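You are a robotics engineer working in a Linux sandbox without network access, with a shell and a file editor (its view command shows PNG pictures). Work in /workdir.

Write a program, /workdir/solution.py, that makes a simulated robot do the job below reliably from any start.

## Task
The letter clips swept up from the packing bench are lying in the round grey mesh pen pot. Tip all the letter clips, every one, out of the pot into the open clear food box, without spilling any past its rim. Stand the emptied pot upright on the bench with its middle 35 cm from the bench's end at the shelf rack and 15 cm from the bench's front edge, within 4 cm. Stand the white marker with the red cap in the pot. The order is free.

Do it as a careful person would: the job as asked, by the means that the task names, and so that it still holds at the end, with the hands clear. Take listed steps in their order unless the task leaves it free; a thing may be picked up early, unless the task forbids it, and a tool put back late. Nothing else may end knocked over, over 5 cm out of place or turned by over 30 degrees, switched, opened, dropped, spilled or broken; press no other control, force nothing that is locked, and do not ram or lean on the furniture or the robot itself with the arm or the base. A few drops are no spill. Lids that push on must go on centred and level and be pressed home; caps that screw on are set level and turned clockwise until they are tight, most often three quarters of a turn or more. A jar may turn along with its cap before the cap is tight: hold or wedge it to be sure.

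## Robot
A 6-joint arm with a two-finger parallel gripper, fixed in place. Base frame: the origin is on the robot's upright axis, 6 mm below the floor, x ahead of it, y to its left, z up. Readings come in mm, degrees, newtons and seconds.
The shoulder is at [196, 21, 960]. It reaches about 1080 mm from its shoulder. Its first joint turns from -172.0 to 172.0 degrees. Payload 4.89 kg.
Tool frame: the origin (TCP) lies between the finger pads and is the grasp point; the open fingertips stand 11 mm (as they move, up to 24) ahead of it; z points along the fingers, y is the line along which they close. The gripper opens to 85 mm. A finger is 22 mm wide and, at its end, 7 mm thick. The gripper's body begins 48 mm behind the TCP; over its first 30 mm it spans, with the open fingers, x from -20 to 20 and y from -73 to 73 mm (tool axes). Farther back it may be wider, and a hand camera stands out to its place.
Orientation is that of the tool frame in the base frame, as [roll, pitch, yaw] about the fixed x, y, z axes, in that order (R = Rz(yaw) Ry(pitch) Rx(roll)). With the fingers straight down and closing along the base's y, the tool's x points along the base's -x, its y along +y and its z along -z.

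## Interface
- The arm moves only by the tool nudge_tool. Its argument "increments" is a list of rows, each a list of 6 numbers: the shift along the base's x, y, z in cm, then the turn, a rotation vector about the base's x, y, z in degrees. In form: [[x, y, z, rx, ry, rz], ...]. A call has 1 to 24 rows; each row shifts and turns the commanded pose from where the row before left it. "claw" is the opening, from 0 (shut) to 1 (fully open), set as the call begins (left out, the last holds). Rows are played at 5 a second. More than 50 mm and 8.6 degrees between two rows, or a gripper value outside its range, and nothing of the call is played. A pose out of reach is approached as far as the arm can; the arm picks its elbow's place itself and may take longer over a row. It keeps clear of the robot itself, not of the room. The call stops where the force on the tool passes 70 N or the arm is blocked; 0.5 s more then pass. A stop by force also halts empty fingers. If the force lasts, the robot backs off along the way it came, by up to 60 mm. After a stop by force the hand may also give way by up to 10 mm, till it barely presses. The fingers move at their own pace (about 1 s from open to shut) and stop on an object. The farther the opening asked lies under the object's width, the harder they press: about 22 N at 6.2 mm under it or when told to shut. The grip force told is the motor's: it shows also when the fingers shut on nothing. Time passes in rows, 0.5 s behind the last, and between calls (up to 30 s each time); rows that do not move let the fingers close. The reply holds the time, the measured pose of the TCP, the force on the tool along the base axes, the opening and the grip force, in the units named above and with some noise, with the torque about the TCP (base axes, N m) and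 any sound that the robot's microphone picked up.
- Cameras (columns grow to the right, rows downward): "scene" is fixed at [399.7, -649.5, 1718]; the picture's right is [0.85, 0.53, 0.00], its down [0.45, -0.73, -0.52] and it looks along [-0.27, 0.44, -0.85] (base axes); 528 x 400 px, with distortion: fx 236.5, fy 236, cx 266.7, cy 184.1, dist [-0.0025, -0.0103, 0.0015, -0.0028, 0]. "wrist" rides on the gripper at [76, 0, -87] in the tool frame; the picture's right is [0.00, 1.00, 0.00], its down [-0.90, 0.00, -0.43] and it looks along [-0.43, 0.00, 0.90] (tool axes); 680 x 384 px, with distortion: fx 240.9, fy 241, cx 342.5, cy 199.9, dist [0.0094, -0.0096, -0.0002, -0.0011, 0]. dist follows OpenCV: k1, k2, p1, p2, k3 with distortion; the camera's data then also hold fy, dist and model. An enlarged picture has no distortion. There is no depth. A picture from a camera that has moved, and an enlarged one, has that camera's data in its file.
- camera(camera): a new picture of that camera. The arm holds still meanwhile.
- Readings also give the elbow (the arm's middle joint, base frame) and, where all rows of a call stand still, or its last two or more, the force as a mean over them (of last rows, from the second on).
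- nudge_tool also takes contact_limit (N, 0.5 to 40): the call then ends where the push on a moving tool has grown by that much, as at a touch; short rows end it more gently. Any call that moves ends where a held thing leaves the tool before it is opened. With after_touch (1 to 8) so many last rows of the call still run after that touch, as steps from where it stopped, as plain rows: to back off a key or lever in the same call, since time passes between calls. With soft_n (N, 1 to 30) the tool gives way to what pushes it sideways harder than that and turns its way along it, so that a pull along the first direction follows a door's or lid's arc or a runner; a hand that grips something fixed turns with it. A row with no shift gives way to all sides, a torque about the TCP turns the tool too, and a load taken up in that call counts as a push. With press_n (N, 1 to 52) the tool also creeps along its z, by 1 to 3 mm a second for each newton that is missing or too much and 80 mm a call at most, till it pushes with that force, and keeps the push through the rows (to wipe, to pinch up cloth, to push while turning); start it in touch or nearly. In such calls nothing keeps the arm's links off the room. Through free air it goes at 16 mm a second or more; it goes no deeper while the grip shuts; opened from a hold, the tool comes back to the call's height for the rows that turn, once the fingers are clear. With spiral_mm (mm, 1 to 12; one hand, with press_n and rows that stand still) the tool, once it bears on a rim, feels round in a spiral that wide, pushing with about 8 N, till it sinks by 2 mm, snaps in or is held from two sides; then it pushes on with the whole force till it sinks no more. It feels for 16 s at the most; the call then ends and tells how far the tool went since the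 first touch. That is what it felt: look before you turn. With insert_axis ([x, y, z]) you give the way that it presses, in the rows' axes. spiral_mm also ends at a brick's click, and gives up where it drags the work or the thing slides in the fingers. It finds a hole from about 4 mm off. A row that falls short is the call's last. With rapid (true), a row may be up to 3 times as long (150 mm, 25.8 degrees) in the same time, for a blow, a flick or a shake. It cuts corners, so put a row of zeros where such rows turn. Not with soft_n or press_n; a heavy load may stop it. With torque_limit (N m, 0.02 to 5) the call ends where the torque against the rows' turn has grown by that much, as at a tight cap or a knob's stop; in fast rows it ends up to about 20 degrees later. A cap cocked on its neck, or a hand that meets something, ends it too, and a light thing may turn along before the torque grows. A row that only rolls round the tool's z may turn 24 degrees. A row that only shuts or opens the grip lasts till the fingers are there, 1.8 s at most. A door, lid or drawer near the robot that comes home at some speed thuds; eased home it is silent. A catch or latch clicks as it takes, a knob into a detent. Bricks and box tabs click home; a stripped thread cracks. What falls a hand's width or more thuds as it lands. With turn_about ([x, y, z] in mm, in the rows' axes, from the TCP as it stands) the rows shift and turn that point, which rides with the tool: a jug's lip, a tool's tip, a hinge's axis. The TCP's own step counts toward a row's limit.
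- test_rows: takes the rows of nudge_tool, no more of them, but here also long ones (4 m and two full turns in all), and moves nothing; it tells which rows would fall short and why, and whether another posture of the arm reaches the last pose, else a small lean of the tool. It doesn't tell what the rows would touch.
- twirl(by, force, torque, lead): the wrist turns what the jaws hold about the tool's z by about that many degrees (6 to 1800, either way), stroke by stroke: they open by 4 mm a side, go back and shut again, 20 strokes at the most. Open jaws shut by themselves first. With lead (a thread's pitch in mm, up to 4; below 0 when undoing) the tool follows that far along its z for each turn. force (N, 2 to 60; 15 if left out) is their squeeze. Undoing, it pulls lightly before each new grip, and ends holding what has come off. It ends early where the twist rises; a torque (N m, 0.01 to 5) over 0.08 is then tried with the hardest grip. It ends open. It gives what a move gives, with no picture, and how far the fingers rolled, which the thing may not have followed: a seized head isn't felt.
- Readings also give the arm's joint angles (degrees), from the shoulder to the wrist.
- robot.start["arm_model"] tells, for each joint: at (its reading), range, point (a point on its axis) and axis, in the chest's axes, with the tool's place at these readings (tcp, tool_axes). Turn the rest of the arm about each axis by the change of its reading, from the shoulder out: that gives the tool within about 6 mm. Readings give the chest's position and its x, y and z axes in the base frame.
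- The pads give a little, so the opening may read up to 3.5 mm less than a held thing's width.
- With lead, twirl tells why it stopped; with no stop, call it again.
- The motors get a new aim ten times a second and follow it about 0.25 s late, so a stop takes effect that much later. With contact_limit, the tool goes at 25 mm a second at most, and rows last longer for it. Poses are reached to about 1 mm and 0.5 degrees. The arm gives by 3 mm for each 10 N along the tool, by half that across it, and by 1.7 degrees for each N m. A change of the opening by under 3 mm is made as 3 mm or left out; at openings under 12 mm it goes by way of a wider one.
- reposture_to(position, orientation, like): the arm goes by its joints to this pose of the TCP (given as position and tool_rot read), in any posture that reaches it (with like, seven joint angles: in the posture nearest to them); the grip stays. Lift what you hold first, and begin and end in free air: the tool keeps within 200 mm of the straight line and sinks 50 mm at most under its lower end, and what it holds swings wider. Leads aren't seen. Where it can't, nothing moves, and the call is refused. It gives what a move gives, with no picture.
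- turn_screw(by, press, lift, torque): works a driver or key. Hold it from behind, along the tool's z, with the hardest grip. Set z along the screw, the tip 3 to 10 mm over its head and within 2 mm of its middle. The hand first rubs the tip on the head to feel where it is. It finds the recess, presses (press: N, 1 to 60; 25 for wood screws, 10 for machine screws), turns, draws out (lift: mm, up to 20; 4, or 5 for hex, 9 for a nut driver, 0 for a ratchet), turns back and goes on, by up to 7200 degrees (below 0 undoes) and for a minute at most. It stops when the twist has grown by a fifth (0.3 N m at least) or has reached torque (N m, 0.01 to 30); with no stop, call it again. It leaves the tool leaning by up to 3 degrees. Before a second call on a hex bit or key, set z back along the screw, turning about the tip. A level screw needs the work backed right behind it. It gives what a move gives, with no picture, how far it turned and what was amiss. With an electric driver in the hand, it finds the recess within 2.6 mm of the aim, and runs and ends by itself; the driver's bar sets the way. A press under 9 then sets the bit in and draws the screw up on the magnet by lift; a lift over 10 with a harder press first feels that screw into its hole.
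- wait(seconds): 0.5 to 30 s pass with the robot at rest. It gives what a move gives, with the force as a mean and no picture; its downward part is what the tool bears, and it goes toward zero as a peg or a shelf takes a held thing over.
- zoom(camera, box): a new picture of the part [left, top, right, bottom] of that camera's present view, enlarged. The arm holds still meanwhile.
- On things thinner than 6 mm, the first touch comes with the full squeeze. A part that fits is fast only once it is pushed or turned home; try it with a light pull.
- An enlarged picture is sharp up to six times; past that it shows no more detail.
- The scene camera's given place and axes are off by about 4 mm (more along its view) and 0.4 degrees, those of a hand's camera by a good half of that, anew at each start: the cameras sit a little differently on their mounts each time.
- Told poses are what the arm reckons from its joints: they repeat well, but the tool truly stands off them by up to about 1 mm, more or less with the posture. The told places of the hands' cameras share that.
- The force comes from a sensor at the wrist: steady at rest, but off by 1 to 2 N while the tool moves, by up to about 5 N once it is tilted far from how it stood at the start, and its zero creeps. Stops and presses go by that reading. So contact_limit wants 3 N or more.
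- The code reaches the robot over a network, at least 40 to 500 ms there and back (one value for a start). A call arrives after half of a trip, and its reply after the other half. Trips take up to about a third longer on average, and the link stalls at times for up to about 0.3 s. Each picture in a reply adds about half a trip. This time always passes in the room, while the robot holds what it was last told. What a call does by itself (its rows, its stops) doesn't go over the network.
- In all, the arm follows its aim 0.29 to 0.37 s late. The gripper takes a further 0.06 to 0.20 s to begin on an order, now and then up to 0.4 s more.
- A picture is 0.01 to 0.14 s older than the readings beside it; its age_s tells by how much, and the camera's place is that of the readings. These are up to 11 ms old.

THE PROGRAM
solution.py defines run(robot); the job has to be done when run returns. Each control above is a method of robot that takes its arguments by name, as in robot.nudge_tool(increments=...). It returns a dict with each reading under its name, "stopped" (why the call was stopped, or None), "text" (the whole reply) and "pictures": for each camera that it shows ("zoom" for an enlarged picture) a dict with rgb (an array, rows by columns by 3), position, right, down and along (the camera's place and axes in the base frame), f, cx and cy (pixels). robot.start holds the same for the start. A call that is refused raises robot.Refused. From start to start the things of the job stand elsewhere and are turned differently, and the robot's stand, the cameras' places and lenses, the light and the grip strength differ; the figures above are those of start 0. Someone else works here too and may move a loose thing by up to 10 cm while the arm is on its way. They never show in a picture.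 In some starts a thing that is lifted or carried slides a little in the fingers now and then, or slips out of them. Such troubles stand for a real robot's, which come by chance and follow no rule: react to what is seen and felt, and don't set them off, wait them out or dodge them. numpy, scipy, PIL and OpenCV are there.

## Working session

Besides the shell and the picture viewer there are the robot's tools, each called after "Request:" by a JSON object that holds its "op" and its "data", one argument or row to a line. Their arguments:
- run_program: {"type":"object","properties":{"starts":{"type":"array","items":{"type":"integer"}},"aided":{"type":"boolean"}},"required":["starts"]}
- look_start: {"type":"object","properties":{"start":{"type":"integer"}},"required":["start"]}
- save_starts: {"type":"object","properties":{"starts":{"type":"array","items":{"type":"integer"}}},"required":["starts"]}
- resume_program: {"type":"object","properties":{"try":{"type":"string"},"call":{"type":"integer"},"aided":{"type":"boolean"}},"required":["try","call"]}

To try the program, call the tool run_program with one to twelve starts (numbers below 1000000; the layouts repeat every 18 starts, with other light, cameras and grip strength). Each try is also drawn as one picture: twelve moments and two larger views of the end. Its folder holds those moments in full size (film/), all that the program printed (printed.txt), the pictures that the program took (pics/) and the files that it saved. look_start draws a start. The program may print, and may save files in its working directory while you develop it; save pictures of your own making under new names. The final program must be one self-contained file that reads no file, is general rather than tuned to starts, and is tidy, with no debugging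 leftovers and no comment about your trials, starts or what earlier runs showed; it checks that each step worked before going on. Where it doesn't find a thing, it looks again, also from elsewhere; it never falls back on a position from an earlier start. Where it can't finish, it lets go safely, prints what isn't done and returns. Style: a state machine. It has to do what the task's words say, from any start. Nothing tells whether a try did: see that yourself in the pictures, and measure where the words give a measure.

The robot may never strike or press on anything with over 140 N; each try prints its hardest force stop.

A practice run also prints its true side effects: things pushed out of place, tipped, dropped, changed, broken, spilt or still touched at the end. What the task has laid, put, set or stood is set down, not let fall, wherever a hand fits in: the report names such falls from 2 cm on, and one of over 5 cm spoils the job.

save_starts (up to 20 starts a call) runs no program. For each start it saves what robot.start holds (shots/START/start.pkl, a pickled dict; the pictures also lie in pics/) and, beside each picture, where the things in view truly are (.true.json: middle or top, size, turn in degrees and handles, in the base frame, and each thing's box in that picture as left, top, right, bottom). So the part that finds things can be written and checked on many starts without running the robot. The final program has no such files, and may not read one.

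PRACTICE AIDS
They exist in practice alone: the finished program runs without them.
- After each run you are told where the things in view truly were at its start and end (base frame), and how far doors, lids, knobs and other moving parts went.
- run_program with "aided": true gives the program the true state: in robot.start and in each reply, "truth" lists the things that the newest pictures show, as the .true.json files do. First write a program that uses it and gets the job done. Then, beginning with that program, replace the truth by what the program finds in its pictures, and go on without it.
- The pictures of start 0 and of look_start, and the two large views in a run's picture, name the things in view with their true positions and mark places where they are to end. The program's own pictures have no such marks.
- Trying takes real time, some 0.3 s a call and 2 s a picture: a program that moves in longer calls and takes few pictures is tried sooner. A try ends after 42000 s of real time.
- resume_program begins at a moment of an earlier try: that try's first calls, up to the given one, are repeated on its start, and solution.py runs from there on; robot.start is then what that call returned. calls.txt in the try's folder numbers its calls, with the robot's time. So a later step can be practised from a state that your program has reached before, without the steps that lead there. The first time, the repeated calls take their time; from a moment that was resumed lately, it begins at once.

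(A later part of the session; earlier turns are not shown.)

```bash
cd /workdir && cat src/c_job.py
```

```text
# ---------------------------------------------------------------- the job

SURVEY_POSES = [Pose(np.array([x, y, USUAL_BENCH_HEIGHT + 420]), 180, 0)
                for x, y in ((560, -380), (600, -80), (560, 200))]
SEARCH_POSES = [Pose(np.array([x, y, USUAL_BENCH_HEIGHT + 300]), azimuth, 10)
                for x, y, azimuth in ((620, 150, 120), (720, -80, 90), (620, -350, 90))]
# Choices in order of preference. A side is the tool's azimuth against the bearing from the robot.
POT_GRIP_SIDES = np.array([35, 325, 55, 305, 80, 280])
POUR_SIDES = np.array([208, 118, 298])
POT_FILLING_SIDES = np.array([148, 120, 210, 95])
POT_GRIP_LEANS = (60, 75, 85)
MARKER_GRIPS = ((MARKER_HOLD.pinch, 35), (67, 0), (25, 0), (120, 0))  # pinch point and lean
# The pot's tilt, and its lip's distance before the box's middle and height over the box's rim.
POUR_STAGES = ((60, 75, 120), (65, 60, 54), (78, 42, 33), (90, 42, 12), (95, 42, 4), (112, 42, 4),
               (126, 42, 4))
STEEPEST_LEAN = 74
ATTEMPTS = 12


class Impasse(Exception):
    """The job can't be finished."""


class Job:
    """The state machine. Each state is a method that returns the next one."""

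    def __init__(self, robot):
        self.hand = Hand(robot)
        self.bench = None
        self.shots = []
        self.seen = {}
        self.spill_spots = []  # where clips may have got onto the bench
        self.misses = 0  # grips in a row that closed on nothing
        self.height_felt = self.overturned = self.clip_astray = False
        self.emptied = self.pot_placed = self.marker_stood = False

    def run(self):
        state, visits = self.survey, Counter()
        while state:
            visits[state] += 1
            try:
                if visits[state] > ATTEMPTS:
                    raise Impasse(f"too many attempts at {state.__name__}")
                state = state()
            except (Setback, self.hand.robot.Refused) as trouble:
                print(f"Setback in {state.__name__}: {trouble}")
                state = self.recover
            except Impasse as reason:
                print(f"Giving up: {reason}")
                state = self.let_go
        self.report()

    def next_step(self):
        """The state that the progress so far and the load in the hand call for."""
        if not self.height_felt:
            return self.feel_bench if self.bench else self.survey
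        load = self.hand.load
        if load:
            fits_pot = load.tcp[2] > POT_HEIGHT and load.upright_lean > -62
            return {"pot": self.place_pot if self.emptied else self.pour, "clip": self.return_clip,
                    "marker": self.stand_marker if fits_pot else self.shift_marker}[load.hold.name]
        if self.pot_placed and self.spill_spots:
            return self.take_clip if self.clip_astray else self.seek_clips
        if not (self.emptied and self.pot_placed):
            return self.take_pot
        return self.take_marker if "marker" in self.seen else self.inspect

    def report(self):
        steps = {"tipping the clips into the box": self.emptied and not self.spill_spots,
                 "standing the pot at its place": self.pot_placed,
                 "standing the marker in the pot": self.marker_stood}
        undone = [step for step, done in steps.items() if not done]
        if undone:
            print("Not done: " + "; ".join(undone))
        if self.overturned:
            print("Not sure that every clip is in the box: the full pot fell over, and one may be lost.")
        if not (undone or self.overturned):
            print("The job is done.")

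    # ------------------------------------------------------------ states

    def survey(self):
        """Find the bench's edges and the things on it; a second round looks from elsewhere."""
        for pose in SEARCH_POSES if self.shots else SURVEY_POSES:
            self.travel(pose)
            self.shots.append(self.hand.shoot())
        self.read_survey(USUAL_BENCH_HEIGHT)
        return self.next_step()

    def feel_bench(self):
        """Find the bench's height by touch and the camera's seat by the fingers; measure anew."""
        hand = self.hand
        touching = Pose(self.open_space() + SHUT_FINGERTIP * UP, 180, 0)
        self.travel(raised(touching, 90))
        views = [View(*shot, np.zeros(3)) for shot in self.shots + [hand.shoot()]]
        hand.mount = mount_error(views, hand.opening)
        hand.set_claw(0.0)
        touched = hand.touches(raised(touching, -35))
        height = hand.pose.tcp[2] - SHUT_FINGERTIP
        hand.move(raised(touching, 90))
        hand.set_claw(1.0)
        if not touched or height > USUAL_BENCH_HEIGHT + 30:
            self.bench, self.shots = None, []
            raise Setback("the bench's top wasn't felt")
        self.read_survey(height)
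        self.height_felt = True
        return self.next_step()

    def take_pot(self):
        """Grip the pot under its rim from the side, so that its mouth stays free, and lift it."""
        hand = self.hand
        self.known("box")
        pot = self.known("pot")
        azimuth = self.pot_sides(pot)[0]
        up, ahead, lean = (220, -60, 20) if pot.model is STANDING_POT else (130, 50, -10)
        self.travel(within_reach(Pose(pot.spot + up * UP + ahead * heading(azimuth), azimuth, lean)))
        pot = self.find("pot", self.look())
        tcp = to_base(pot.place, POT_HOLD.pinch * UP)
        poses = [Pose(tcp, azimuth, lean - pot.place.tilt)
                 for lean, azimuth in product(POT_GRIP_LEANS, self.pot_sides(pot))]
        before, grip, _ = self.first_free([backed(pose, 75), pose, raised(pose, 20)] for pose in poses)
        self.travel(before)
        shift = self.confirm("pot", self.look())
        if hand.touches(shifted(before, shift), shifted(grip, shift), step=8):
            raise Setback("the fingers met something on their way round the pot")
        self.pot_placed = False
        if pot.model is LYING_POT and not self.emptied:
            self.overturned = True
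            self.spill_spots.append(pot.spot)
        self.pick_up(Load(POT_HOLD, grip.lean + pot.place.tilt))
        return self.next_step()

    def pour(self):
        """Tip the pot along the box with its lip low over it, and see that it comes out empty."""
        hand = self.hand
        azimuths = bearing(self.known("box").spot) + POUR_SIDES
        lookout, *_ = self.pouring_way(azimuths)
        self.travel(lookout)
        box = self.find("box", self.look())
        fitting, *way = self.pouring_way([lookout.azimuth, *azimuths])
        if apart(fitting.tcp, lookout.tcp) > 25:
            raise Setback("the box has moved")
        hand.move(way[0])
        self.confirm("box", self.look())
        self.spill_spots.append(box.spot)
        hand.move(*way[1:3])
        hand.move(*way[3:], turn=2)
        self.emptied = not self.clips_in_pot()
        if not self.emptied:
            hand.move(*[raised(way[-1], 12), way[-1]] * 4)
            self.emptied = not self.clips_in_pot()
        hand.move(*[raised(pose, 8) for pose in way[::-1]], lookout)
        self.look()
        return self.next_step()

    def place_pot(self):
        """Right the pot just above its place, set it down, and see that it stands there."""
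        hand = self.hand
        spots = around(self.goal, GOAL_TOLERANCE, 4)
        spot = self.free_spot(spots[apart(spots, self.goal) < GOAL_TOLERANCE - 11], POT_RADIUS + 22)
        azimuths = bearing(spot) + POT_GRIP_SIDES
        azimuths[:2] = sorted(azimuths[:2], key=lambda azimuth: abs(azimuth - hand.pose.azimuth))
        way = self.first_free(self.righting_way(spot, azimuth) for azimuth in azimuths)
        self.travel(way[0])
        hand.move(*way[1:], turn=5)
        self.look()
        place = Place(spot, way[0].azimuth, 0)
        self.set_down(place, 14)
        self.seen["pot"] = Sighting(0, place, STANDING_POT)
        self.check_pot(self.look())
        return self.next_step()

    def seek_clips(self):
        """See from above that no clip lies on the bench round the box or where the pot fell over."""
        spot = self.spill_spots[0]
        self.travel(overlooking(spot, 230, 110))
        if self.sight("clip", [self.look()], around(spot, 200, 4)):
            return self.take_clip
        del self.spill_spots[0]
        return self.next_step()

    def take_clip(self):
        """Pinch up a stray clip by its ends."""
        self.pinch_up(CLIP_HOLD, [(CLIP_HOLD.pinch, 0)])
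        self.clip_astray = True
        return self.return_clip

    def return_clip(self):
        """Let the clip go in the pot's mouth, which is too narrow for the fingers, to tip it out again."""
        floor = self.carry_over_pot()
        self.hand.touches(raised(self.hand.load.pose(floor), POT_HEIGHT - POT_FLOOR))
        self.clip_astray = self.emptied = False
        self.hand.release()
        return self.next_step()

    def take_marker(self):
        """Pinch up the marker by its cap with the fingers leaning toward its tail, if there is room."""
        self.pinch_up(MARKER_HOLD, MARKER_GRIPS)
        return self.next_step()

    def shift_marker(self):
        """Lay the marker down where there is room to take it by its cap."""
        place = placed(MARKER_LENGTH / 2 * UP, self.open_space() + MARKER_RADIUS * UP, 180, -90)
        self.travel(raised(self.hand.load.pose(place), 50))
        self.set_down(place, 14)
        self.seen["marker"] = Sighting(0, place, LYING_MARKER)
        return self.take_marker

    def stand_marker(self):
        """Turn the marker upright over the pot, and lower it till it stands on the pot's floor."""
        self.set_down(self.carry_over_pot(), POT_HEIGHT + 15)
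        return self.inspect

    def inspect(self):
        """From well above, see that the pot stands at its place with the red cap over its rim."""
        self.travel(within_reach(Pose(self.known("pot").spot + 260 * UP, 180, 10)))
        view = self.look()
        pot = self.check_pot(view)
        lies_beside = self.sight("marker", [view], self.near(pot))
        self.marker_stood = shows_cap_over_pot(view, pot.place) and not lies_beside
        if not self.pot_placed:
            return self.take_pot
        return None if self.marker_stood else self.take_marker

    def recover(self):
        """Let things come to rest, and draw empty fingers out from among them."""
        hand = self.hand
        hand.robot.wait(seconds=2)
        if hand.load is None and hand.pose.tcp[2] < self.height + POT_HEIGHT + SHUT_FINGERTIP:
            hand.release()
        return self.next_step()

    def let_go(self):
        """Set a load down where it was taken or, failing that, on what is under it."""
        hand = self.hand
        steps = [lambda: self.travel(raised(hand.taken_at, 20)),
                 lambda: hand.touches(raised(hand.pose, self.height - hand.pose.tcp[2])),
                 hand.release] if hand.load else []
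        for step in steps + [lambda: hand.move(hand.aloft(hand.pose, self.height))]:
            with suppress(Setback, hand.robot.Refused):
                step()

    # ------------------------------------------------------------ where things are

    @property
    def height(self):
        return self.bench.foot[2] if self.bench else USUAL_BENCH_HEIGHT

    @property
    def goal(self):
        return to_base(self.bench, [GOAL_FROM_FRONT, -GOAL_FROM_END, 0])

    def whole_bench(self):
        return to_base(self.bench, list(product(range(10, WORK_DEPTH, 5), range(-WORK_LENGTH, -30, 5), [0])))

    def read_survey(self, height):
        views = [self.hand.view(shot) for shot in self.shots]
        self.bench = match_bench(views, height)
        if self.bench is None:
            raise Setback("the bench's edges don't show")
        for view in views:
            view.keep_to(self.bench)
        self.seen.clear()
        for name in ("pot", "box", "marker"):
            self.sight(name, views, self.whole_bench())

    def sight(self, name, views, spots):
        """Note at which of the spots, outside other things, the views show a thing; tells whether they do."""
        self.seen.pop(name, None)
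        for other in self.seen.values():
            spots = spots[other.gap(spots) > 12]
        for model in MODELS[name]:
            best = max((match(view, model, spots) for view in views), key=lambda found: found.score)
            if best.score >= model.enough:
                self.seen[name] = best
                return True
        return False

    def near(self, sighting):
        spot = np.r_[sighting.spot[:2], self.height]
        return np.r_[around(spot, 130, 4), around(spot, 8, 1)]

    def find(self, name, view):
        """A thing as the view shows it near its noted place."""
        if not self.sight(name, [view], self.near(self.seen[name])):
            raise Setback(f"the {name} is not where it was")
        return self.seen[name]

    def known(self, name):
        """A thing as last noted; one that has been lost is searched for all over the bench."""
        poses = SURVEY_POSES + SEARCH_POSES
        while name not in self.seen:
            if not poses:
                raise Impasse(f"the {name} is nowhere to be seen on the bench")
            poses.sort(key=lambda pose: -apart(pose.tcp, self.hand.pose.tcp))
            self.travel(poses.pop())
            self.sight(name, [self.look()], self.whole_bench())
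        return self.seen[name]

    def confirm(self, name, view):
        """Check by a close view, which may show only part of a thing, that it has stayed put.

        Gives the small shift that fits its noted place to this view.
        """
        noted = self.seen[name]
        _, place, model = noted
        score, fitted = best_place(view, model.score, around(place.foot, 3, 0.5),
                                   place.azimuth + span(2, 1), [place.tilt])
        if score < max(0.7 * model.enough, match(view, model, self.near(noted)).score - 0.08):
            self.find(name, view)
            raise Setback(f"the {name} has moved")
        return fitted.foot - place.foot

    def check_pot(self, view):
        pot = self.find("pot", view)
        self.pot_placed = pot.model is STANDING_POT and apart(pot.spot, self.goal) < GOAL_TOLERANCE - 6
        return pot

    def look(self):
        """A view of the bench; it also brings the place of a load in the hand up to date."""
        view = self.hand.view(self.hand.shoot())
        if self.hand.load:
            self.hand.load.follow(view, self.hand.pose)
        view.keep_to(self.bench)
        return view

    def clips_in_pot(self):
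        hand = self.hand
        return shows_clips_in_pot(hand.view(hand.shoot()), hand.load.place(hand.pose))

    def free_spot(self, spots, clearance):
        """The spot that lies nearest to the goal while it keeps its distance from other things."""
        crowding = sum(np.maximum(clearance - thing.gap(spots), 0) for thing in self.seen.values())
        return spots[(apart(spots, self.goal) + 5 * crowding).argmin()]

    def open_space(self):
        """A spot along the front of the bench with room for the hand all round."""
        return self.free_spot(self.goal + np.outer(span(240, 5), heading(self.bench.azimuth + 90)), 115)

    # ------------------------------------------------------------ ways

    def travel(self, pose):
        options = {} if self.hand.load else {"claw": 1.0}
        self.hand.move(*self.hand.route(pose, self.height), **options)

    def first_free(self, choices, way_of=list):
        """The first choice whose way the arm reaches with the gripper's body clear of the box."""
        hand = self.hand
        for choice in choices:
            way = way_of(choice)
            if all(map(self.clears_box, way)) and hand.reaches(hand.route(way[0], self.height) + way[1:]):
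                return choice
        raise Impasse("the arm can't reach where it has to go")

    def overlap(self, pose):
        """How deep the half-open fingers and their knuckles would cut into the box or the pot."""
        points = pose.tcp + HALF_OPEN_FLANKS @ tool_axes(pose.azimuth, pose.lean).T
        return max(np.minimum(-self.seen[name].gap(points), self.height + top - points[:, 2]).max()
                   for name, top in (("box", BOX_HEIGHT), ("pot", POT_HEIGHT)) if name in self.seen)

    def clears_box(self, pose):
        body = np.array([backed(pose, back).tcp for back in np.linspace(110, WRIST_BEHIND_TCP, 6)])
        over = body[:, 2] - self.height - BOX_HEIGHT
        return np.maximum(over, self.seen["box"].gap(body)).min() > WRIST_RADIUS

    @staticmethod
    def pot_sides(pot):
        """The tool's azimuths from which the pot can be taken."""
        if pot.model is STANDING_POT:
            return bearing(pot.spot) + POT_GRIP_SIDES
        return [wrist_azimuth(pot)]

    def pick_up(self, load):
        """Grip and lift a thing; one that has slid to the fingers' edge is put back for a new grip."""
        hand, name, gripped = self.hand, load.hold.name, load.tcp[2]
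        self.misses += 1
        hand.grip(load)
        self.misses = 0
        hand.move(raised(hand.pose, 20), step=10)
        hand.move(hand.aloft(hand.pose._replace(lean=max(hand.pose.lean, 5)), self.height))
        self.look()
        if load.tcp[2] > gripped + 10:
            hand.touches(hand.taken_at)
            hand.release()
            raise Setback(f"the {name} slid in the fingers")
        del self.seen[name]

    def pinch_up(self, hold, grips):
        """With the fingertips astride a low thing, feel for what it lies on; then pick it up.

        The first of the grips that has room is used, and after a miss the next one.
        """
        hand = self.hand
        thing = self.known(hold.name)
        self.travel(overlooking(thing.spot, 130, wrist_azimuth(thing)))
        thing = self.find(hold.name, self.look())
        tilt = thing.place.tilt

        def way(load):
            pinch = load.hold.pinch * UP
            pose = load.pose(placed(pinch, to_base(thing.place, pinch), wrist_azimuth(thing), tilt))
            return [raised(pose, 30), pose]

        loads = [Load(hold._replace(pinch=pinch), lean + tilt)
                 for pinch, lean in np.roll(grips, -self.misses, axis=0)]
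        load = self.first_free(sorted(loads, key=lambda load: max(3, self.overlap(way(load)[1]))), way)
        above, grip = way(load)
        hand.move(within_reach(raised(above, 35)), claw=hold.wide)
        hand.touches(above, step=8)
        grip = shifted(grip, self.confirm(hold.name, self.look()))
        hand.touches(raised(grip, 25), raised(grip, -10))
        hand.move(raised(hand.pose, 2.5))
        self.pick_up(load)

    def carry_over_pot(self):
        """Bring the load upright over the pot's mouth; gives its place on the pot's floor."""
        load, spot = self.hand.load, self.known("pot").spot
        self.travel(Pose(spot + 245 * UP, bearing(spot) + POT_FILLING_SIDES[0], -20))
        spot = self.find("pot", self.look()).spot
        poses = [load.pose(Place(spot, azimuth, 0)) for azimuth in bearing(spot) + POT_FILLING_SIDES]
        above, = self.first_free([raised(pose, POT_HEIGHT + 24)] for pose in poses)
        self.travel(above)
        self.confirm("pot", self.look())
        return Place(spot + POT_FLOOR * UP, above.azimuth, 0)

    def set_down(self, place, from_height):
        """Lower the load till it bears on something, which must be at about the place's height."""
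        hand = self.hand
        standing = hand.load.pose(place)
        touched = hand.touches(raised(standing, from_height), raised(standing, -20))
        if not touched or abs(hand.pose.tcp[2] - standing.tcp[2]) > 15:
            raise Setback(f"the {hand.load.hold.name} didn't come to stand where it should")
        hand.release()

    def pouring_way(self, azimuths):
        """A pose that overlooks the box, then the poses that tip the pot over it."""
        box, load = self.seen["box"], self.hand.load
        rim = box.spot + BOX_HEIGHT * UP

        def tipped(azimuth, tilt, back, above):
            lip = rim - back * heading(azimuth) + above * UP
            pose = load.pose(placed([POT_RADIUS, 0, POT_HEIGHT], lip, azimuth, tilt))
            camera = pose.tcp + tool_axes(azimuth, pose.lean) @ CAMERA
            return raised(pose, max(0, rim[2] + 22 - camera[2]))

        def way(azimuth):
            return [tipped(azimuth, min(tilt, load.upright_lean + STEEPEST_LEAN), back, above)
                    for tilt, back, above in POUR_STAGES]

        return self.first_free(way(unwrap(box.place.azimuth, azimuth, 180) + skew)
                                   for skew in (0, 12, -12) for azimuth in azimuths)

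    def righting_way(self, spot, azimuth):
        """Poses that right the pot over a spot, low down unless it would sweep the box there."""
        load = self.hand.load
        way = [load.pose(placed(POT_HEIGHT / 2 * UP, spot, azimuth, tilt)) for tilt in (50, 35, 20, 0)]
        hulls = [load.hull(pose) for pose in way]
        free = self.seen["box"].gap(np.vstack(hulls)).min() > 10
        floor = self.height + 15 + (0 if free else BOX_HEIGHT)
        return [raised(pose, floor - hull[:, 2].min()) for pose, hull in zip(way, hulls)]


def run(robot):
    Job(robot).run()
```

```bash
cd /workdir && cat src/b_hand.py
```

```text
# ---------------------------------------------------------------- moving

CAMERA = np.array([76.0, 0.0, -87.0])  # in the tool frame
SHUT_FINGERTIP = 24.0
WRIST_BEHIND_TCP, WRIST_RADIUS = 270.0, 50.0
HALF_OPEN_FLANKS = np.array([(x, side * y, z) for x, side in product((-20, 0, 20), (-1, 1))
                             for y, z in ((30, 20), (45, -20), (55, -35), (64, -50), (64, -70))])

# How a thing is held: the height on its axis that is pinched, the point of the tool that does
# it, the claw settings, how it shows in the hand, and how high its lowest point is carried.
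Hold = namedtuple("Hold", "name radius length pinch pad wide tight score enough play level")
POT_HOLD = Hold("pot", POT_RADIUS, POT_HEIGHT, pinch=79, pad=(0, 0, 0), wide=1.0, tight=0.86,
                score=held_pot_score, enough=0.2, play=(6, 2, 21), level=90)
MARKER_HOLD = Hold("marker", MARKER_RADIUS, MARKER_LENGTH, pinch=110, pad=(-4, 0, 17), wide=0.5,
                   tight=0.0, score=marker_score, enough=0.35, play=(1, 2, 21), level=115)
CLIP_HOLD = Hold("clip", CLIP_WIDTH / 2, CLIP_HEIGHT, pinch=6, pad=(0, 0, 15), wide=0.66, tight=0.25,
                 score=clip_score, enough=0.4, play=(3, 1, 3), level=115)
EMPTY_LEVEL = 200


class Setback(Exception):
    """A step went wrong in a way that another attempt may mend."""


class Load:
    """A thing between the fingers, which is upright when the tool has a certain lean."""

    def __init__(self, hold, upright_lean):
        self.hold, self.upright_lean = hold, upright_lean
        self.tcp = hold.pinch * UP - tool_axes(0, upright_lean) @ hold.pad  # in the thing's axes

    def pose(self, place):
        return Pose(to_base(place, self.tcp), place.azimuth, self.upright_lean - place.tilt)

    def place(self, pose):
        return placed(self.tcp, pose.tcp, pose.azimuth, self.upright_lean - pose.lean)

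    def hull(self, pose, margin=0):
        body = cylinder(self.hold.radius + margin, self.hold.length + 2 * margin)
        return to_base(self.place(pose), body - margin * UP)

    def follow(self, view, pose):
        """Take account of any sliding in the fingers, then blank the thing out of the view."""
        hold = self.hold
        score, place = match_held(view, hold.score, self.place(pose), hold.pinch * UP, hold.play)
        if score >= hold.enough:
            self.tcp = (pose.tcp - place.foot) @ axes(place.azimuth, place.tilt)
            self.upright_lean = pose.lean + place.tilt
        view.hide(self.hull(pose, 4))


def within_reach(pose):
    """A pose drawn in toward the robot's axis where the arm would not get that far out."""
    outward = heading(bearing(pose.tcp))
    farthest = max(pose.tcp @ outward, backed(pose, WRIST_BEHIND_TCP).tcp @ outward)
    reach = 920 - 0.57 * (pose.tcp[2] - USUAL_BENCH_HEIGHT)
    return shifted(pose, min(0, reach - farthest) * outward)


def overlooking(spot, height, azimuth):
    """A pose with the TCP at a height over the bench and the camera right above a spot of it."""
    return within_reach(Pose(spot + height * UP - 60 * heading(azimuth), azimuth, 10))


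def wrist_azimuth(thing):
    """The azimuth nearest to a lying thing's own that the last joint can give the tool above it."""
    middle = bearing(thing.spot) + 168
    return float(np.clip(unwrap(thing.place.azimuth, middle), middle - 172, middle + 172))


class Hand:
    """The arm, its gripper and its camera. A move that goes wrong raises a Setback."""

    def __init__(self, robot):
        self.robot = robot
        self.mount = np.zeros(3)
        self.load = None
        self.taken_at = None
        self.note(robot.start)

    def note(self, reply):
        self.opening = reply["grip_width"]
        self.tool = Rotation.from_euler("xyz", reply["tool_rot"], degrees=True).as_matrix()
        joints = reply["joint angles"]
        azimuth = unwrap(bearing(self.tool[:, 1]) + 90, joints[0] + 180 - joints[-1])
        lean = np.degrees(np.arctan2(self.tool[:, 2] @ heading(azimuth), -self.tool[2, 2]))
        self.pose = Pose(np.array(reply["position"], float), azimuth, lean)

    def shoot(self):
        return self.robot.camera(camera="wrist")["pictures"]["wrist"], self.pose.tcp, self.tool

    def view(self, shot):
        view = View(*shot, self.mount)
        for part in hand_parts(self.opening):
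            view.hide(view.tcp + part @ view.tool.T)
        return view

    def rows(self, way, step, turn):
        """Increments through the poses of a way, none larger than the step and the turn."""
        rows, tool = [], self.tool
        here = np.hstack(self.pose)
        for there in map(np.hstack, way):
            change = there - here
            count = max(np.linalg.norm(change[:3]) / step, np.linalg.norm(change[3:]) / turn, 1)
            for point in np.linspace(here, there, int(np.ceil(count)) + 1)[1:]:
                turned = tool_axes(*point[3:])
                twist = Rotation.from_matrix(turned @ tool.T).as_rotvec(degrees=True)
                rows.append(np.r_[(point - here)[:3] / 10, twist].tolist())
                here, tool = point, turned
        return rows

    def reaches(self, way):
        return "would fall short" not in self.robot.test_rows(increments=self.rows(way, 1000, 40))["text"]

    def play(self, rows, **options):
        """Play rows; tells whether a touch ended them."""
        for first in range(0, len(rows), 24):
            reply = self.robot.nudge_tool(increments=rows[first:first + 24], **options)
            self.note(reply)
            stopped = reply["stopped"] or ""
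            if self.load and ("left the tool" in stopped or not self.spans(self.load.hold)):
                name, self.load = self.load.hold.name, None
                raise Setback(f"the {name} slipped out of the fingers")
            if "contact_limit" in options and "force" in stopped:
                return True
            if stopped or "out of reach" in reply["text"]:
                raise Setback(stopped or "a pose was out of reach")
        return False

    def move(self, *way, step=35, turn=7, **options):
        self.play(self.rows(way, step, turn), **options)

    def touches(self, *way, step=3):
        """Move gently; tells whether the tool met something on the way."""
        return self.play(self.rows(way, step, 3), contact_limit=4.5)

    def aloft(self, pose, bench_height):
        """A pose raised till the fingers and their load pass over the things on the bench."""
        lowest, level = pose.tcp[2], EMPTY_LEVEL
        if self.load:
            lowest, level = self.load.hull(pose)[:, 2].min(), self.load.hold.level
        return within_reach(raised(pose, max(0, bench_height + level - lowest)))

    def route(self, goal, bench_height):
        """A way up, across and down to a pose; wide swings are made with hanging fingers."""
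        way = [self.pose, goal]
        if abs(goal.azimuth - self.pose.azimuth) > 40:
            way[1:1] = [pose._replace(lean=min(pose.lean, 5)) for pose in way]
        return [self.aloft(pose, bench_height) for pose in way] + [goal]

    def set_claw(self, claw):
        self.play([[0.0] * 6] * 5, claw=claw)

    def spans(self, hold):
        """Whether the opening is that of fingers round the thing."""
        return -4.5 < self.opening - 2 * hold.radius < 10

    def grip(self, load):
        self.set_claw(load.hold.tight)
        if not self.spans(load.hold):
            raise Setback(f"the fingers missed the {load.hold.name}")
        self.load, self.taken_at = load, self.pose

    def release(self):
        """Open the fingers and draw them straight back."""
        claw = self.load.hold.wide if self.load else 1.0
        self.load = None
        self.set_claw(claw)
        self.move(backed(self.pose, 60), step=15)
```

```bash
cd /workdir && cat src/a_vision.py; cat build.sh; cat src/dev_tail.py; cat edit.py
```

```text
"""Tip the letter clips into the food box, stand the pot at its place, stand the marker in it.

Lengths are in mm and angles in degrees, in the robot's base frame. The file has three
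parts: seeing (outline models fitted to wrist pictures), moving (the Hand), and the
state machine that does the job (the Job).
"""
from collections import Counter, namedtuple
from contextlib import suppress
from itertools import product

import cv2
import numpy as np
from scipy.spatial.transform import Rotation

POT_RADIUS, POT_HEIGHT, POT_FLOOR, POT_BAND = 40.0, 98.0, 4.0, 10.0
BOX_LENGTH, BOX_WIDTH, BOX_HEIGHT, BOX_CORNER, BOX_FLANGE = 162.0, 90.0, 61.0, 25.0, 6.0
MARKER_LENGTH, MARKER_RADIUS, CAP_LENGTH = 134.0, 9.0, 44.0
CLIP_DEPTH, CLIP_WIDTH, CLIP_HEIGHT = 33.0, 44.0, 12.0
GOAL_FROM_FRONT, GOAL_FROM_END, GOAL_TOLERANCE = 150.0, 350.0, 40.0
WORK_DEPTH, WORK_LENGTH = 560, 1250  # the part of the bench that is searched
USUAL_BENCH_HEIGHT = 908.0  # only where looking and feeling for the top begin

UP = np.array([0.0, 0.0, 1.0])

# A thing: the middle of its foot, and its axis tilted from upright toward the azimuth.
Place = namedtuple("Place", "foot azimuth tilt")
# The tool: its camera side faces the azimuth, and its fingers lean from straight down that way.
Pose = namedtuple("Pose", "tcp azimuth lean")


# ---------------------------------------------------------------- geometry

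def heading(azimuth):
    return np.array([np.cos(np.radians(azimuth)), np.sin(np.radians(azimuth)), 0.0])


def bearing(vector):
    return np.degrees(np.arctan2(vector[1], vector[0]))


def unwrap(angle, near, period=360.0):
    """The equivalent of an angle that lies closest to another."""
    return near + (angle - near + period / 2) % period - period / 2


def apart(a, b):
    """Distance of points as seen from above."""
    return np.linalg.norm((a - b)[..., :2], axis=-1)


def axes(azimuth, tilt):
    return Rotation.from_euler("ZY", [azimuth, tilt], degrees=True).as_matrix()


def tool_axes(azimuth, lean):
    return axes(azimuth, -lean) * [1, -1, -1]


def to_base(place, points):
    return place.foot + np.asarray(points, float) @ axes(place.azimuth, place.tilt).T


def placed(anchor, point, azimuth, tilt):
    """The place of a thing that has its own anchor point at the given point."""
    return Place(point - axes(azimuth, tilt) @ anchor, azimuth, tilt)


def shifted(pose, shift):
    return pose._replace(tcp=pose.tcp + shift)


def raised(pose, height):
    return shifted(pose, height * UP)


def backed(pose, distance):
    return shifted(pose, -distance * tool_axes(pose.azimuth, pose.lean)[:, 2])


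def circle(radius, height, count=32):
    angle = np.linspace(0, 2 * np.pi, count, endpoint=False)
    return np.c_[radius * np.cos(angle), radius * np.sin(angle), np.full(count, height)]


def cylinder(radius, height):
    return np.r_[circle(radius, 0), circle(radius, height)]


def span(reach, step):
    count = int(reach / step)
    return step * np.arange(-count, count + 1)


def box_rim():
    """Evenly spread points on the middle line of the box's flange."""
    x, y = BOX_LENGTH / 2 - BOX_CORNER, BOX_WIDTH / 2 - BOX_CORNER
    r = BOX_CORNER - BOX_FLANGE / 2
    quarter = np.array([(x + r, y * t) for t in (0.3, 0.9)]
                       + [(x, y) + r * heading(a)[:2] for a in (28, 62)]
                       + [(x * t, y + r) for t in (0.92, 0.66, 0.4, 0.13)])
    half = np.r_[quarter, quarter[::-1] * [-1, 1]]
    return np.c_[np.r_[half, -half], np.full(2 * len(half), BOX_HEIGHT - 1)]


# ---------------------------------------------------------------- seeing

class View:
    """A wrist picture as maps of log colour ratios, which shadows and colour casts hardly change.

    The wood is yellower than the pot, the box, the marker's barrel and the floor.
    Parts hidden by the hand or its load read NaN.
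    """

    def __init__(self, picture, tcp, tool, mount):
        lens = np.array([[picture["f"], 0, picture["cx"]],
                         [0, picture.get("fy", picture["f"]), picture["cy"]], [0, 0, 1]])
        rgb = cv2.undistort(np.ascontiguousarray(picture["rgb"]), lens,
                            np.asarray(picture.get("dist", np.zeros(5)), float))
        red, green, blue = cv2.split(np.log(cv2.GaussianBlur(np.float32(rgb), (0, 0), 0.8) + 8))
        self.yellow = 0.6 * red + 0.4 * green - blue
        self.red = red - green
        self.light = (red + green + blue) / 3
        self.woody = self.yellow + 0.4 * self.light
        self.focal = picture["f"]
        self.tcp, self.tool = tcp, tool
        self.eye = picture["position"] + tool @ mount
        self.matrix = lens @ np.array([picture["right"], picture["down"], picture["along"]])

    def project(self, origins, offsets):
        """Pixels (as complex numbers) and pixels per mm, for each origin and each offset."""
        a = np.float32((np.atleast_2d(origins) - self.eye) @ self.matrix.T)
        b = np.float32(np.atleast_2d(offsets) @ self.matrix.T)
        nearness = 1 / np.maximum(a[:, 2:] + b[:, 2], 5)
        pixels = (a[:, :1] + 1j * a[:, 1:2]) + (b[:, 0] + 1j * b[:, 1])
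        return pixels * nearness, self.focal * nearness

    def silhouette(self, points):
        pixels = self.project(np.zeros(3), points)[0][0]
        hull = cv2.convexHull(np.int32(np.round(np.c_[pixels.real, pixels.imag])))
        return cv2.fillConvexPoly(np.zeros(self.light.shape, np.uint8), hull, 1) > 0

    def hide(self, points):
        self.blank(self.silhouette(points))

    def blank(self, mask):
        for layer in (self.yellow, self.red, self.light, self.woody):
            layer[mask] = np.nan

    def keep_to(self, bench):
        """Blank what lies beyond the bench's edges, and count yellowness from that of its wood."""
        rows, columns = np.indices(self.light.shape)
        rays = np.dstack([columns, rows, np.ones_like(rows)]) @ np.linalg.inv(self.matrix).T
        hits = self.eye + rays * (self.eye[2] - bench.foot[2]) / np.maximum(-rays[..., 2:], 1e-3)
        depth, past_end, _ = np.moveaxis((hits - bench.foot) @ axes(bench.azimuth, 0), -1, 0)
        self.blank((depth < 4) | (past_end > -4))
        self.yellow -= np.nanmedian(self.yellow[(depth < WORK_DEPTH) & (past_end > -WORK_LENGTH)])

    def at(self, layer, origins, offsets):
        return sample(layer, self.project(origins, offsets)[0])

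    def across(self, origins, loop, reach, least=2.5):
        """Pixels just inside, on and just outside a closed curve; reach in mm, least in pixels."""
        pixels, scale = self.project(origins, loop)
        normal = 1j * (np.roll(pixels, 1, axis=1) - np.roll(pixels, -1, axis=1))
        outward = np.sign((normal * np.conj(pixels - pixels.mean(axis=1, keepdims=True))).real)
        normal *= outward * np.maximum(reach * scale, least) / (np.abs(normal) + 1e-6)
        return pixels - normal, pixels, pixels + normal


def sample(layer, pixels):
    return cv2.remap(layer, np.float32(pixels.real), np.float32(pixels.imag), cv2.INTER_LINEAR,
                     borderMode=cv2.BORDER_CONSTANT, borderValue=np.nan)


def support(contrast, unit):
    """Mean evidence (-1 to 1) of each row, counting less where part of it is out of view."""
    seen = np.isfinite(contrast)
    evidence = np.where(seen, contrast / (np.abs(contrast) + unit), 0)
    return evidence.sum(axis=1) / np.sqrt(np.maximum(seen.sum(axis=1), 1) * contrast.shape[1])


def ring_and_disc(view, layer, feet, turn):
    """The pot's thin rim and its solid floor, as hollows in one layer of the view."""
    rim = circle(POT_RADIUS - 0.7, POT_HEIGHT - 2.5) @ turn.T
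    inner, on, outer = (sample(layer, p) for p in view.across(feet, rim, 4))
    ring = support(np.minimum(inner, outer) - on, 0.04) + support(outer - on, 0.04)
    floor = circle(POT_RADIUS + 0.5, POT_FLOOR - 1) @ turn.T
    inner, _, outer = (sample(layer, p) for p in view.across(feet, floor, 3, 2))
    return (ring + support(outer - inner, 0.04)) / 3


def standing_pot_score(view, feet, turn):
    return ring_and_disc(view, view.yellow, feet, turn)


def lying_pot_score(view, feet, turn):
    """Ends that are grey or, where they mirror the wood, dark; grey mesh with bare wood beside it."""
    side = np.cross(turn[:, 2], feet - view.eye)
    side /= np.linalg.norm(side, axis=1, keepdims=True)
    line = np.outer(np.linspace(POT_BAND / 2, POT_HEIGHT - POT_BAND / 2, 8), turn[:, 2])
    signs = [0.12 - np.abs(view.at(view.yellow, feet, line) + 0.18)]
    for outward in (side, -side):
        inner, outer = (view.at(view.yellow, feet + (POT_RADIUS + off) * outward, line) for off in (-5, 5))
        signs.append(np.minimum(outer - inner, 0.12 - np.abs(outer)))
    mesh = np.min([support(sign, 0.04) for sign in signs], axis=0)
    return 0.65 * ring_and_disc(view, view.woody, feet, turn) + 0.35 * mesh


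def box_score(view, feet, turn):
    """A faint grey line all round the rim, with bare wood outside and slightly greyed wood inside."""
    rim = box_rim() @ turn.T
    pixels = view.across(feet, rim, 5)
    inner, on, outer = (sample(view.yellow, p) for p in pixels)
    shade = sample(view.light, pixels[0]) - sample(view.light, pixels[2])
    clear = np.exp(-(shade / 0.3) ** 2 - ((outer - on) / 0.3) ** 2)
    line = support(clear * (np.minimum(inner, outer) - on), 0.01) + support(clear * (outer - on), 0.02)
    inside = view.at(view.yellow, feet, rim * [0.7, 0.7, 1])
    outside = view.at(view.yellow, feet, rim * [1.25, 1.25, 0.5])
    tints = support(0.045 - np.abs(inside + 0.075), 0.015) + support(0.06 - np.abs(outside - 0.02), 0.015)
    return (3 * line + tints) / 8


def marker_score(view, feet, turn):
    """A red cap on an evenly white barrel with a red band at its tail."""
    axis, side = turn[:, 2], turn[:, 1] * MARKER_RADIUS
    skin = turn[:, 0] * 0.83 * MARKER_RADIUS
    joint = MARKER_LENGTH - CAP_LENGTH

    def on(layer, heights):
        line = np.outer(heights, axis) + skin
        return view.at(layer, feet, np.r_[line - 0.55 * side, line + 0.55 * side])

    def stands_out(layer, heights):
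        line = np.outer(heights, axis)
        return on(layer, heights) - view.at(layer, feet, np.r_[line - 1.5 * side, line + 1.5 * side])

    cap, barrel = np.linspace(joint + 4, joint + 36, 4), np.linspace(joint - 8, 22, 4)
    white = on(view.red, barrel)
    band = support(on(view.red, [9]) - on(view.red, [22]), 0.15)
    colours = np.minimum(support(on(view.red, cap) - white, 0.4), band)
    ends = (on(view.red, [12, joint + 2, MARKER_LENGTH - 4])
            - on(view.red, [16, joint - 2, MARKER_LENGTH + 2]))
    shape = (support(stands_out(view.red, cap), 0.4) + support(ends, 0.4)
             + support(-stands_out(view.yellow, barrel), 0.06)) / 3
    return (colours + shape - np.ptp(np.nan_to_num(white), axis=1)) / 2


def clip_score(view, feet, turn):
    """A dark grey rectangle on bare wood."""
    frame = np.array([(x, y, 1) for x, y in product(span(1, 0.5), repeat=2) if 1 in (abs(x), abs(y))])
    top = np.array([CLIP_DEPTH / 2, CLIP_WIDTH / 2, CLIP_HEIGHT - 2])
    core, inner, outer = (frame * (top + [off, off, 0]) @ turn.T for off in (-10, -2.5, 4))
    wood = view.at(view.woody, feet, outer)
    signs = [(wood - view.at(view.woody, feet, inner)) / 4, (wood - view.at(view.woody, feet, core)) / 4,
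             0.12 - np.abs(view.at(view.yellow, feet, outer)), -0.03 - view.at(view.yellow, feet, core)]
    return support(np.min(signs, axis=0), 0.04)


def held_pot_score(view, feet, turn):
    """From close by: the rim's outline, and the wood showing through the mesh between two bands."""
    total = 0
    for radius, height, sign in ((POT_RADIUS, POT_HEIGHT - 1, 1), (POT_RADIUS - 1, POT_BAND, 1),
                                 (POT_RADIUS - 1, POT_HEIGHT - POT_BAND, -1)):
        inner, _, outer = view.across(feet, circle(radius, height, 96) @ turn.T, 0, 1.5)
        for layer, unit in ((view.yellow, 0.08), (view.light, 0.3)):
            step = sign * (sample(layer, outer) - sample(layer, inner))
            total = total + support(step.reshape(len(step), -1, 4).mean(axis=2), unit) / 6
    return total


def best_place(view, score, points, azimuths, tilts, anchor=(0, 0, 0)):
    """Best match among all places that put the thing's anchor point at one of the points."""
    best = (-np.inf, None)
    for azimuth, tilt in product(azimuths, tilts):
        turn = axes(azimuth, tilt)
        for feet in np.array_split(points - turn @ anchor, len(points) // 4000 + 1):
            scores = score(view, feet, turn)
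            if scores.max() > best[0]:
                best = (float(scores.max()), Place(feet[scores.argmax()], azimuth, tilt))
    return best


def around(point, reach, step):
    return point + np.array(list(product(span(reach, step), span(reach, step), [0])))


# How a thing shows while it rests on the bench. Its middle lies so far along its own axis and
# rests so high above the bench; its outline is a rectangle's half sides and a border round that.
Model = namedtuple("Model", "score enough azimuths tilt middle rest outline")
STANDING_POT = Model(standing_pot_score, 0.36, [0], 0, 0, 0, (0, 0, POT_RADIUS))
LYING_POT = Model(lying_pot_score, 0.35, range(0, 360, 6), 90, POT_HEIGHT / 2, POT_RADIUS,
                  (POT_HEIGHT / 2, POT_RADIUS, 0))
BOX = Model(box_score, 0.36, range(0, 180, 5), 0, 0, 0,
            (BOX_LENGTH / 2 - BOX_CORNER, BOX_WIDTH / 2 - BOX_CORNER, BOX_CORNER))
LYING_MARKER = Model(marker_score, 0.43, range(0, 360, 8), -90, MARKER_LENGTH / 2,
                     MARKER_RADIUS, (MARKER_LENGTH / 2, MARKER_RADIUS, 0))
LYING_CLIP = Model(clip_score, 0.44, range(0, 180, 10), 0, 0, 0, (CLIP_DEPTH / 2, CLIP_WIDTH / 2, 0))
MODELS = {"pot": (STANDING_POT, LYING_POT), "box": (BOX,), "marker": (LYING_MARKER,), "clip": (LYING_CLIP,)}


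class Sighting(namedtuple("Sighting", "score place model")):
    """A thing on the bench as one picture shows it."""

    @property
    def spot(self):
        """The point of the bench under its middle."""
        return to_base(self.place, self.model.middle * UP) - self.model.rest * UP

    def gap(self, points):
        """How far points lie outside its outline, as seen from above."""
        *half_sides, border = self.model.outline
        local = np.abs((points - self.spot) @ axes(self.place.azimuth, 0))[..., :2]
        return np.linalg.norm(np.maximum(local - half_sides, 0), axis=-1) - border


def match(view, model, spots):
    """The best match of a model at or near the given spots of the bench."""
    points = spots + model.rest * UP
    anchor = model.middle * UP
    score, place = best_place(view, model.score, points, model.azimuths, [model.tilt], anchor)
    for step in (2.0, 1.0, 0.4):
        turns = span(3 * step, step) if len(model.azimuths) > 1 else np.zeros(1)
        score, place = best_place(view, model.score, around(to_base(place, anchor), 3 * step, step),
                                  place.azimuth + turns, [model.tilt], anchor)
    return Sighting(score, place, model)


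def match_held(view, score, place, pinch, play):
    """Score and place of a held thing that may have swung about its pinch point and slid.

    The play tells how far it can have slid along each of its own axes.
    """
    grid = np.array(list(product(span(1, 1 / 4), span(1, 1 / 2), span(1, 1 / 14)))) * play
    for scale, turn in ((1, 2.0), (0.3, 0.5)):
        points = to_base(place, pinch + scale * grid)
        value, place = best_place(view, score, points, [place.azimuth],
                                  place.tilt + span(10 * turn, turn), pinch)
    return value, place


def match_edge(views, origin, azimuths, distances, stretch):
    """Score, inward azimuth and distance from the origin of the best straight border of the wood."""
    best = (-np.inf, None, None)
    for azimuth in azimuths:
        inward = heading(azimuth)
        lines = origin + np.outer(distances, inward)
        points = np.outer(stretch, heading(azimuth + 90))
        steps = [view.at(view.yellow, lines, points + depth * inward)
                 - view.at(view.yellow, lines, points - depth * inward)
                 for view in views for depth in (5, 15)]
        scores = support(np.hstack(steps), 0.06)
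        if scores.max() > best[0]:
            best = (float(scores.max()), azimuth, distances[scores.argmax()])
    return best


def match_bench(views, height):
    """The bench's front corner at the rack, with x toward its back and y away from it; or None."""
    front_score, azimuth, distance = match_edge(views, height * UP, span(25, 0.25),
                                                np.arange(250, 750, 2.0), np.arange(-700, 300, 20))
    on_front = height * UP + distance * heading(azimuth)
    end_score, _, distance = match_edge(views, on_front, [azimuth - 90],
                                        np.arange(-900, -100, 1.0), np.arange(10, 400, 10))
    if min(front_score, end_score) < 0.25:
        return None
    return Place(on_front + distance * heading(azimuth - 90), azimuth, 0)


def mount_error(views, opening):
    """Where the camera truly sits against its told place (tool axes), from the open finger pads."""
    outline = np.array([(-9.5, z) for z in range(-12, 9, 3)] + [(x, 11) for x in np.arange(-6.5, 6, 2)]
                       + [(12.5, z) for z in range(3, -13, -3)])

    def score(shifts):
        total = 0
        for view, side in product(views, (-1, 1)):
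            pad = np.insert(outline, 1, side * opening / 2, axis=1) @ view.tool.T
            inner, _, outer = view.across(view.tcp - shifts @ view.tool.T, pad, 0, 1.2)
            step = sample(view.light, outer) - sample(view.light, inner)
            total = total + support(step[:, 1:-1], 0.5)
        return total

    shift = np.zeros(3)
    for reach, step in ((10, 0.8), (1, 0.2)):
        shifts = shift + np.array(list(product(span(reach, step), repeat=3)))
        shift = shifts[score(shifts).argmax()]
    return shift


def solid_area(mask, width):
    """Pixels of a mask that lie in patches at least so many pixels wide."""
    return int(cv2.morphologyEx(np.uint8(mask), cv2.MORPH_OPEN, np.ones((width, width))).sum())


def shows_clips_in_pot(view, pot):
    """Whether a broad patch inside the upturned pot is much darker than its rim or its floor."""
    rim = np.nanmedian(view.at(view.light, np.zeros(3), to_base(pot, circle(POT_RADIUS - 2, POT_HEIGHT - 2))))
    floor = np.nanmedian(view.light[view.silhouette(to_base(pot, circle(POT_RADIUS - 10, POT_FLOOR)))])
    between_pads = view.silhouette(to_base(pot, cylinder(POT_RADIUS - 5, POT_HEIGHT) * [1, 0.75, 1]))
    return solid_area(between_pads & (view.light < max(rim - 1.1, floor - 0.5)), 15) > 0


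def shows_cap_over_pot(view, pot):
    mouth = view.silhouette(to_base(pot, cylinder(POT_RADIUS + 12, 40) + POT_HEIGHT * UP))
    return solid_area(mouth & (view.red > np.nanmedian(view.red[mouth]) + 0.5), 3) > 40


def hand_parts(opening):
    """Corners of blocks that enclose the fingers, knuckles and palm, in the tool frame."""
    half, tip = opening / 2, 13 if opening > 75 else 25
    yield list(product((-22, 22), (-60, 60), (-70, -44)))
    for s in (-1, 1):
        yield list(product((-12, 12), (s * (half - 1), s * (half + 14)), (-35, tip)))
        yield list(product((-20, 20), (s * (half - 1), s * (half + 32)), (-60, tip - 46)))
#!/bin/bash
cd /workdir; cat src/a_vision.py src/b_hand.py src/c_job.py "$@" > solution.py; python3 -c "import ast;ast.parse(open('solution.py').read())"; wc -l solution.py


# ---- dev logging
import pickle as _pk, sys as _sys
np.set_printoptions(precision=1, suppress=True, linewidth=200)
_f = open('log.txt', 'w'); _L = []
def _p(*a): print(*a, file=_f, flush=True)
def _fmt(x):
    if isinstance(x, Sighting): return f'{x.model.score.__name__[:-6]} {x.score:.2f} {x.spot} az{x.place.azimuth:.0f}'
    if isinstance(x, Pose): return f'{x.tcp} {x.azimuth:.0f} {x.lean:.0f}'
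    if isinstance(x, (View, list)): return '.'
    if isinstance(x, np.ndarray) and x.size > 6: return '.'
    if isinstance(x, tuple): return '(' + ' '.join(map(_fmt, x)) + ')'
    if isinstance(x, float): return f'{x:.2f}'
    return getattr(x, '__name__', str(x))
def _wrap(c, n, pre=False):
    o = getattr(c, n)
    def w(s, *a, **k):
        if pre: _p('==', n)
        r = o(s, *a, **k)
        if not pre: _p('  ', n, *map(_fmt, a), '->', _fmt(r))
        return r
    w.__name__ = n; setattr(c, n, w)
for _n in 'survey feel_bench take_pot pour place_pot seek_clips take_clip return_clip take_marker shift_marker stand_marker inspect recover let_go'.split(): _wrap(Job, _n, True)
for _n in 'confirm free_spot overlap'.split(): _wrap(Job, _n)
def _g(n):
    o = globals()[n]
    def w(*a, **k):
        r = o(*a, **k); _p('    ', n, _fmt(r)); return r
    globals()[n] = w
for _n in 'match match_bench mount_error solid_area'.split(): _g(_n)
_on = Hand.note
def _note(s, r):
    _on(s, r); _p(f"  t{r['time_s']}", _fmt(s.pose), 'w', s.opening, 'F', r['contact_force'], (r.get('stopped') or '')[:90], r.get('heard') or '')
Hand.note = _note
_os = Hand.shoot
def _shoot(s):
    r = _os(s); _p('   pic', len(_L)); _L.append(dict(shot=r, opening=s.opening, mount=s.mount)); _pk.dump(_L, open('shots.pkl', 'wb')); return r
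Hand.shoot = _shoot
_of = Load.follow
def _follow(s, v, p):
    sc = match_held(v, s.hold.score, s.place(p), s.hold.pinch * UP, s.hold.play)[0]
    _of(s, v, p); _p(f'     follow {sc:.2f}', s.tcp, f'{s.upright_lean:.1f}')
Load.follow = _follow
_or = Job.report
def _report(s):
    _or(s); print('goal', s.goal)
Job.report = _report
import re
def swap(path,name,new):
    """replace a top-level def or a method by name"""
    s=open(path).read()
    m=re.search(r'^( *)def '+name+r'\(',s,re.M); ind=m.group(1)
    e=re.compile(r'\n\n+(?= {0,%d}\S)'%len(ind)).search(s,m.start())
    end=e.start() if e else len(s.rstrip())
    open(path,'w').write(s[:m.start()]+new.strip('\n')+s[end:])
def rep(path,a,b):
    s=open(path).read(); assert s.count(a)==1,(s.count(a),a); open(path,'w').write(s.replace(a,b))
V='/workdir/src/a_vision.py'; H='/workdir/src/b_hand.py'; J='/workdir/src/c_job.py'
```

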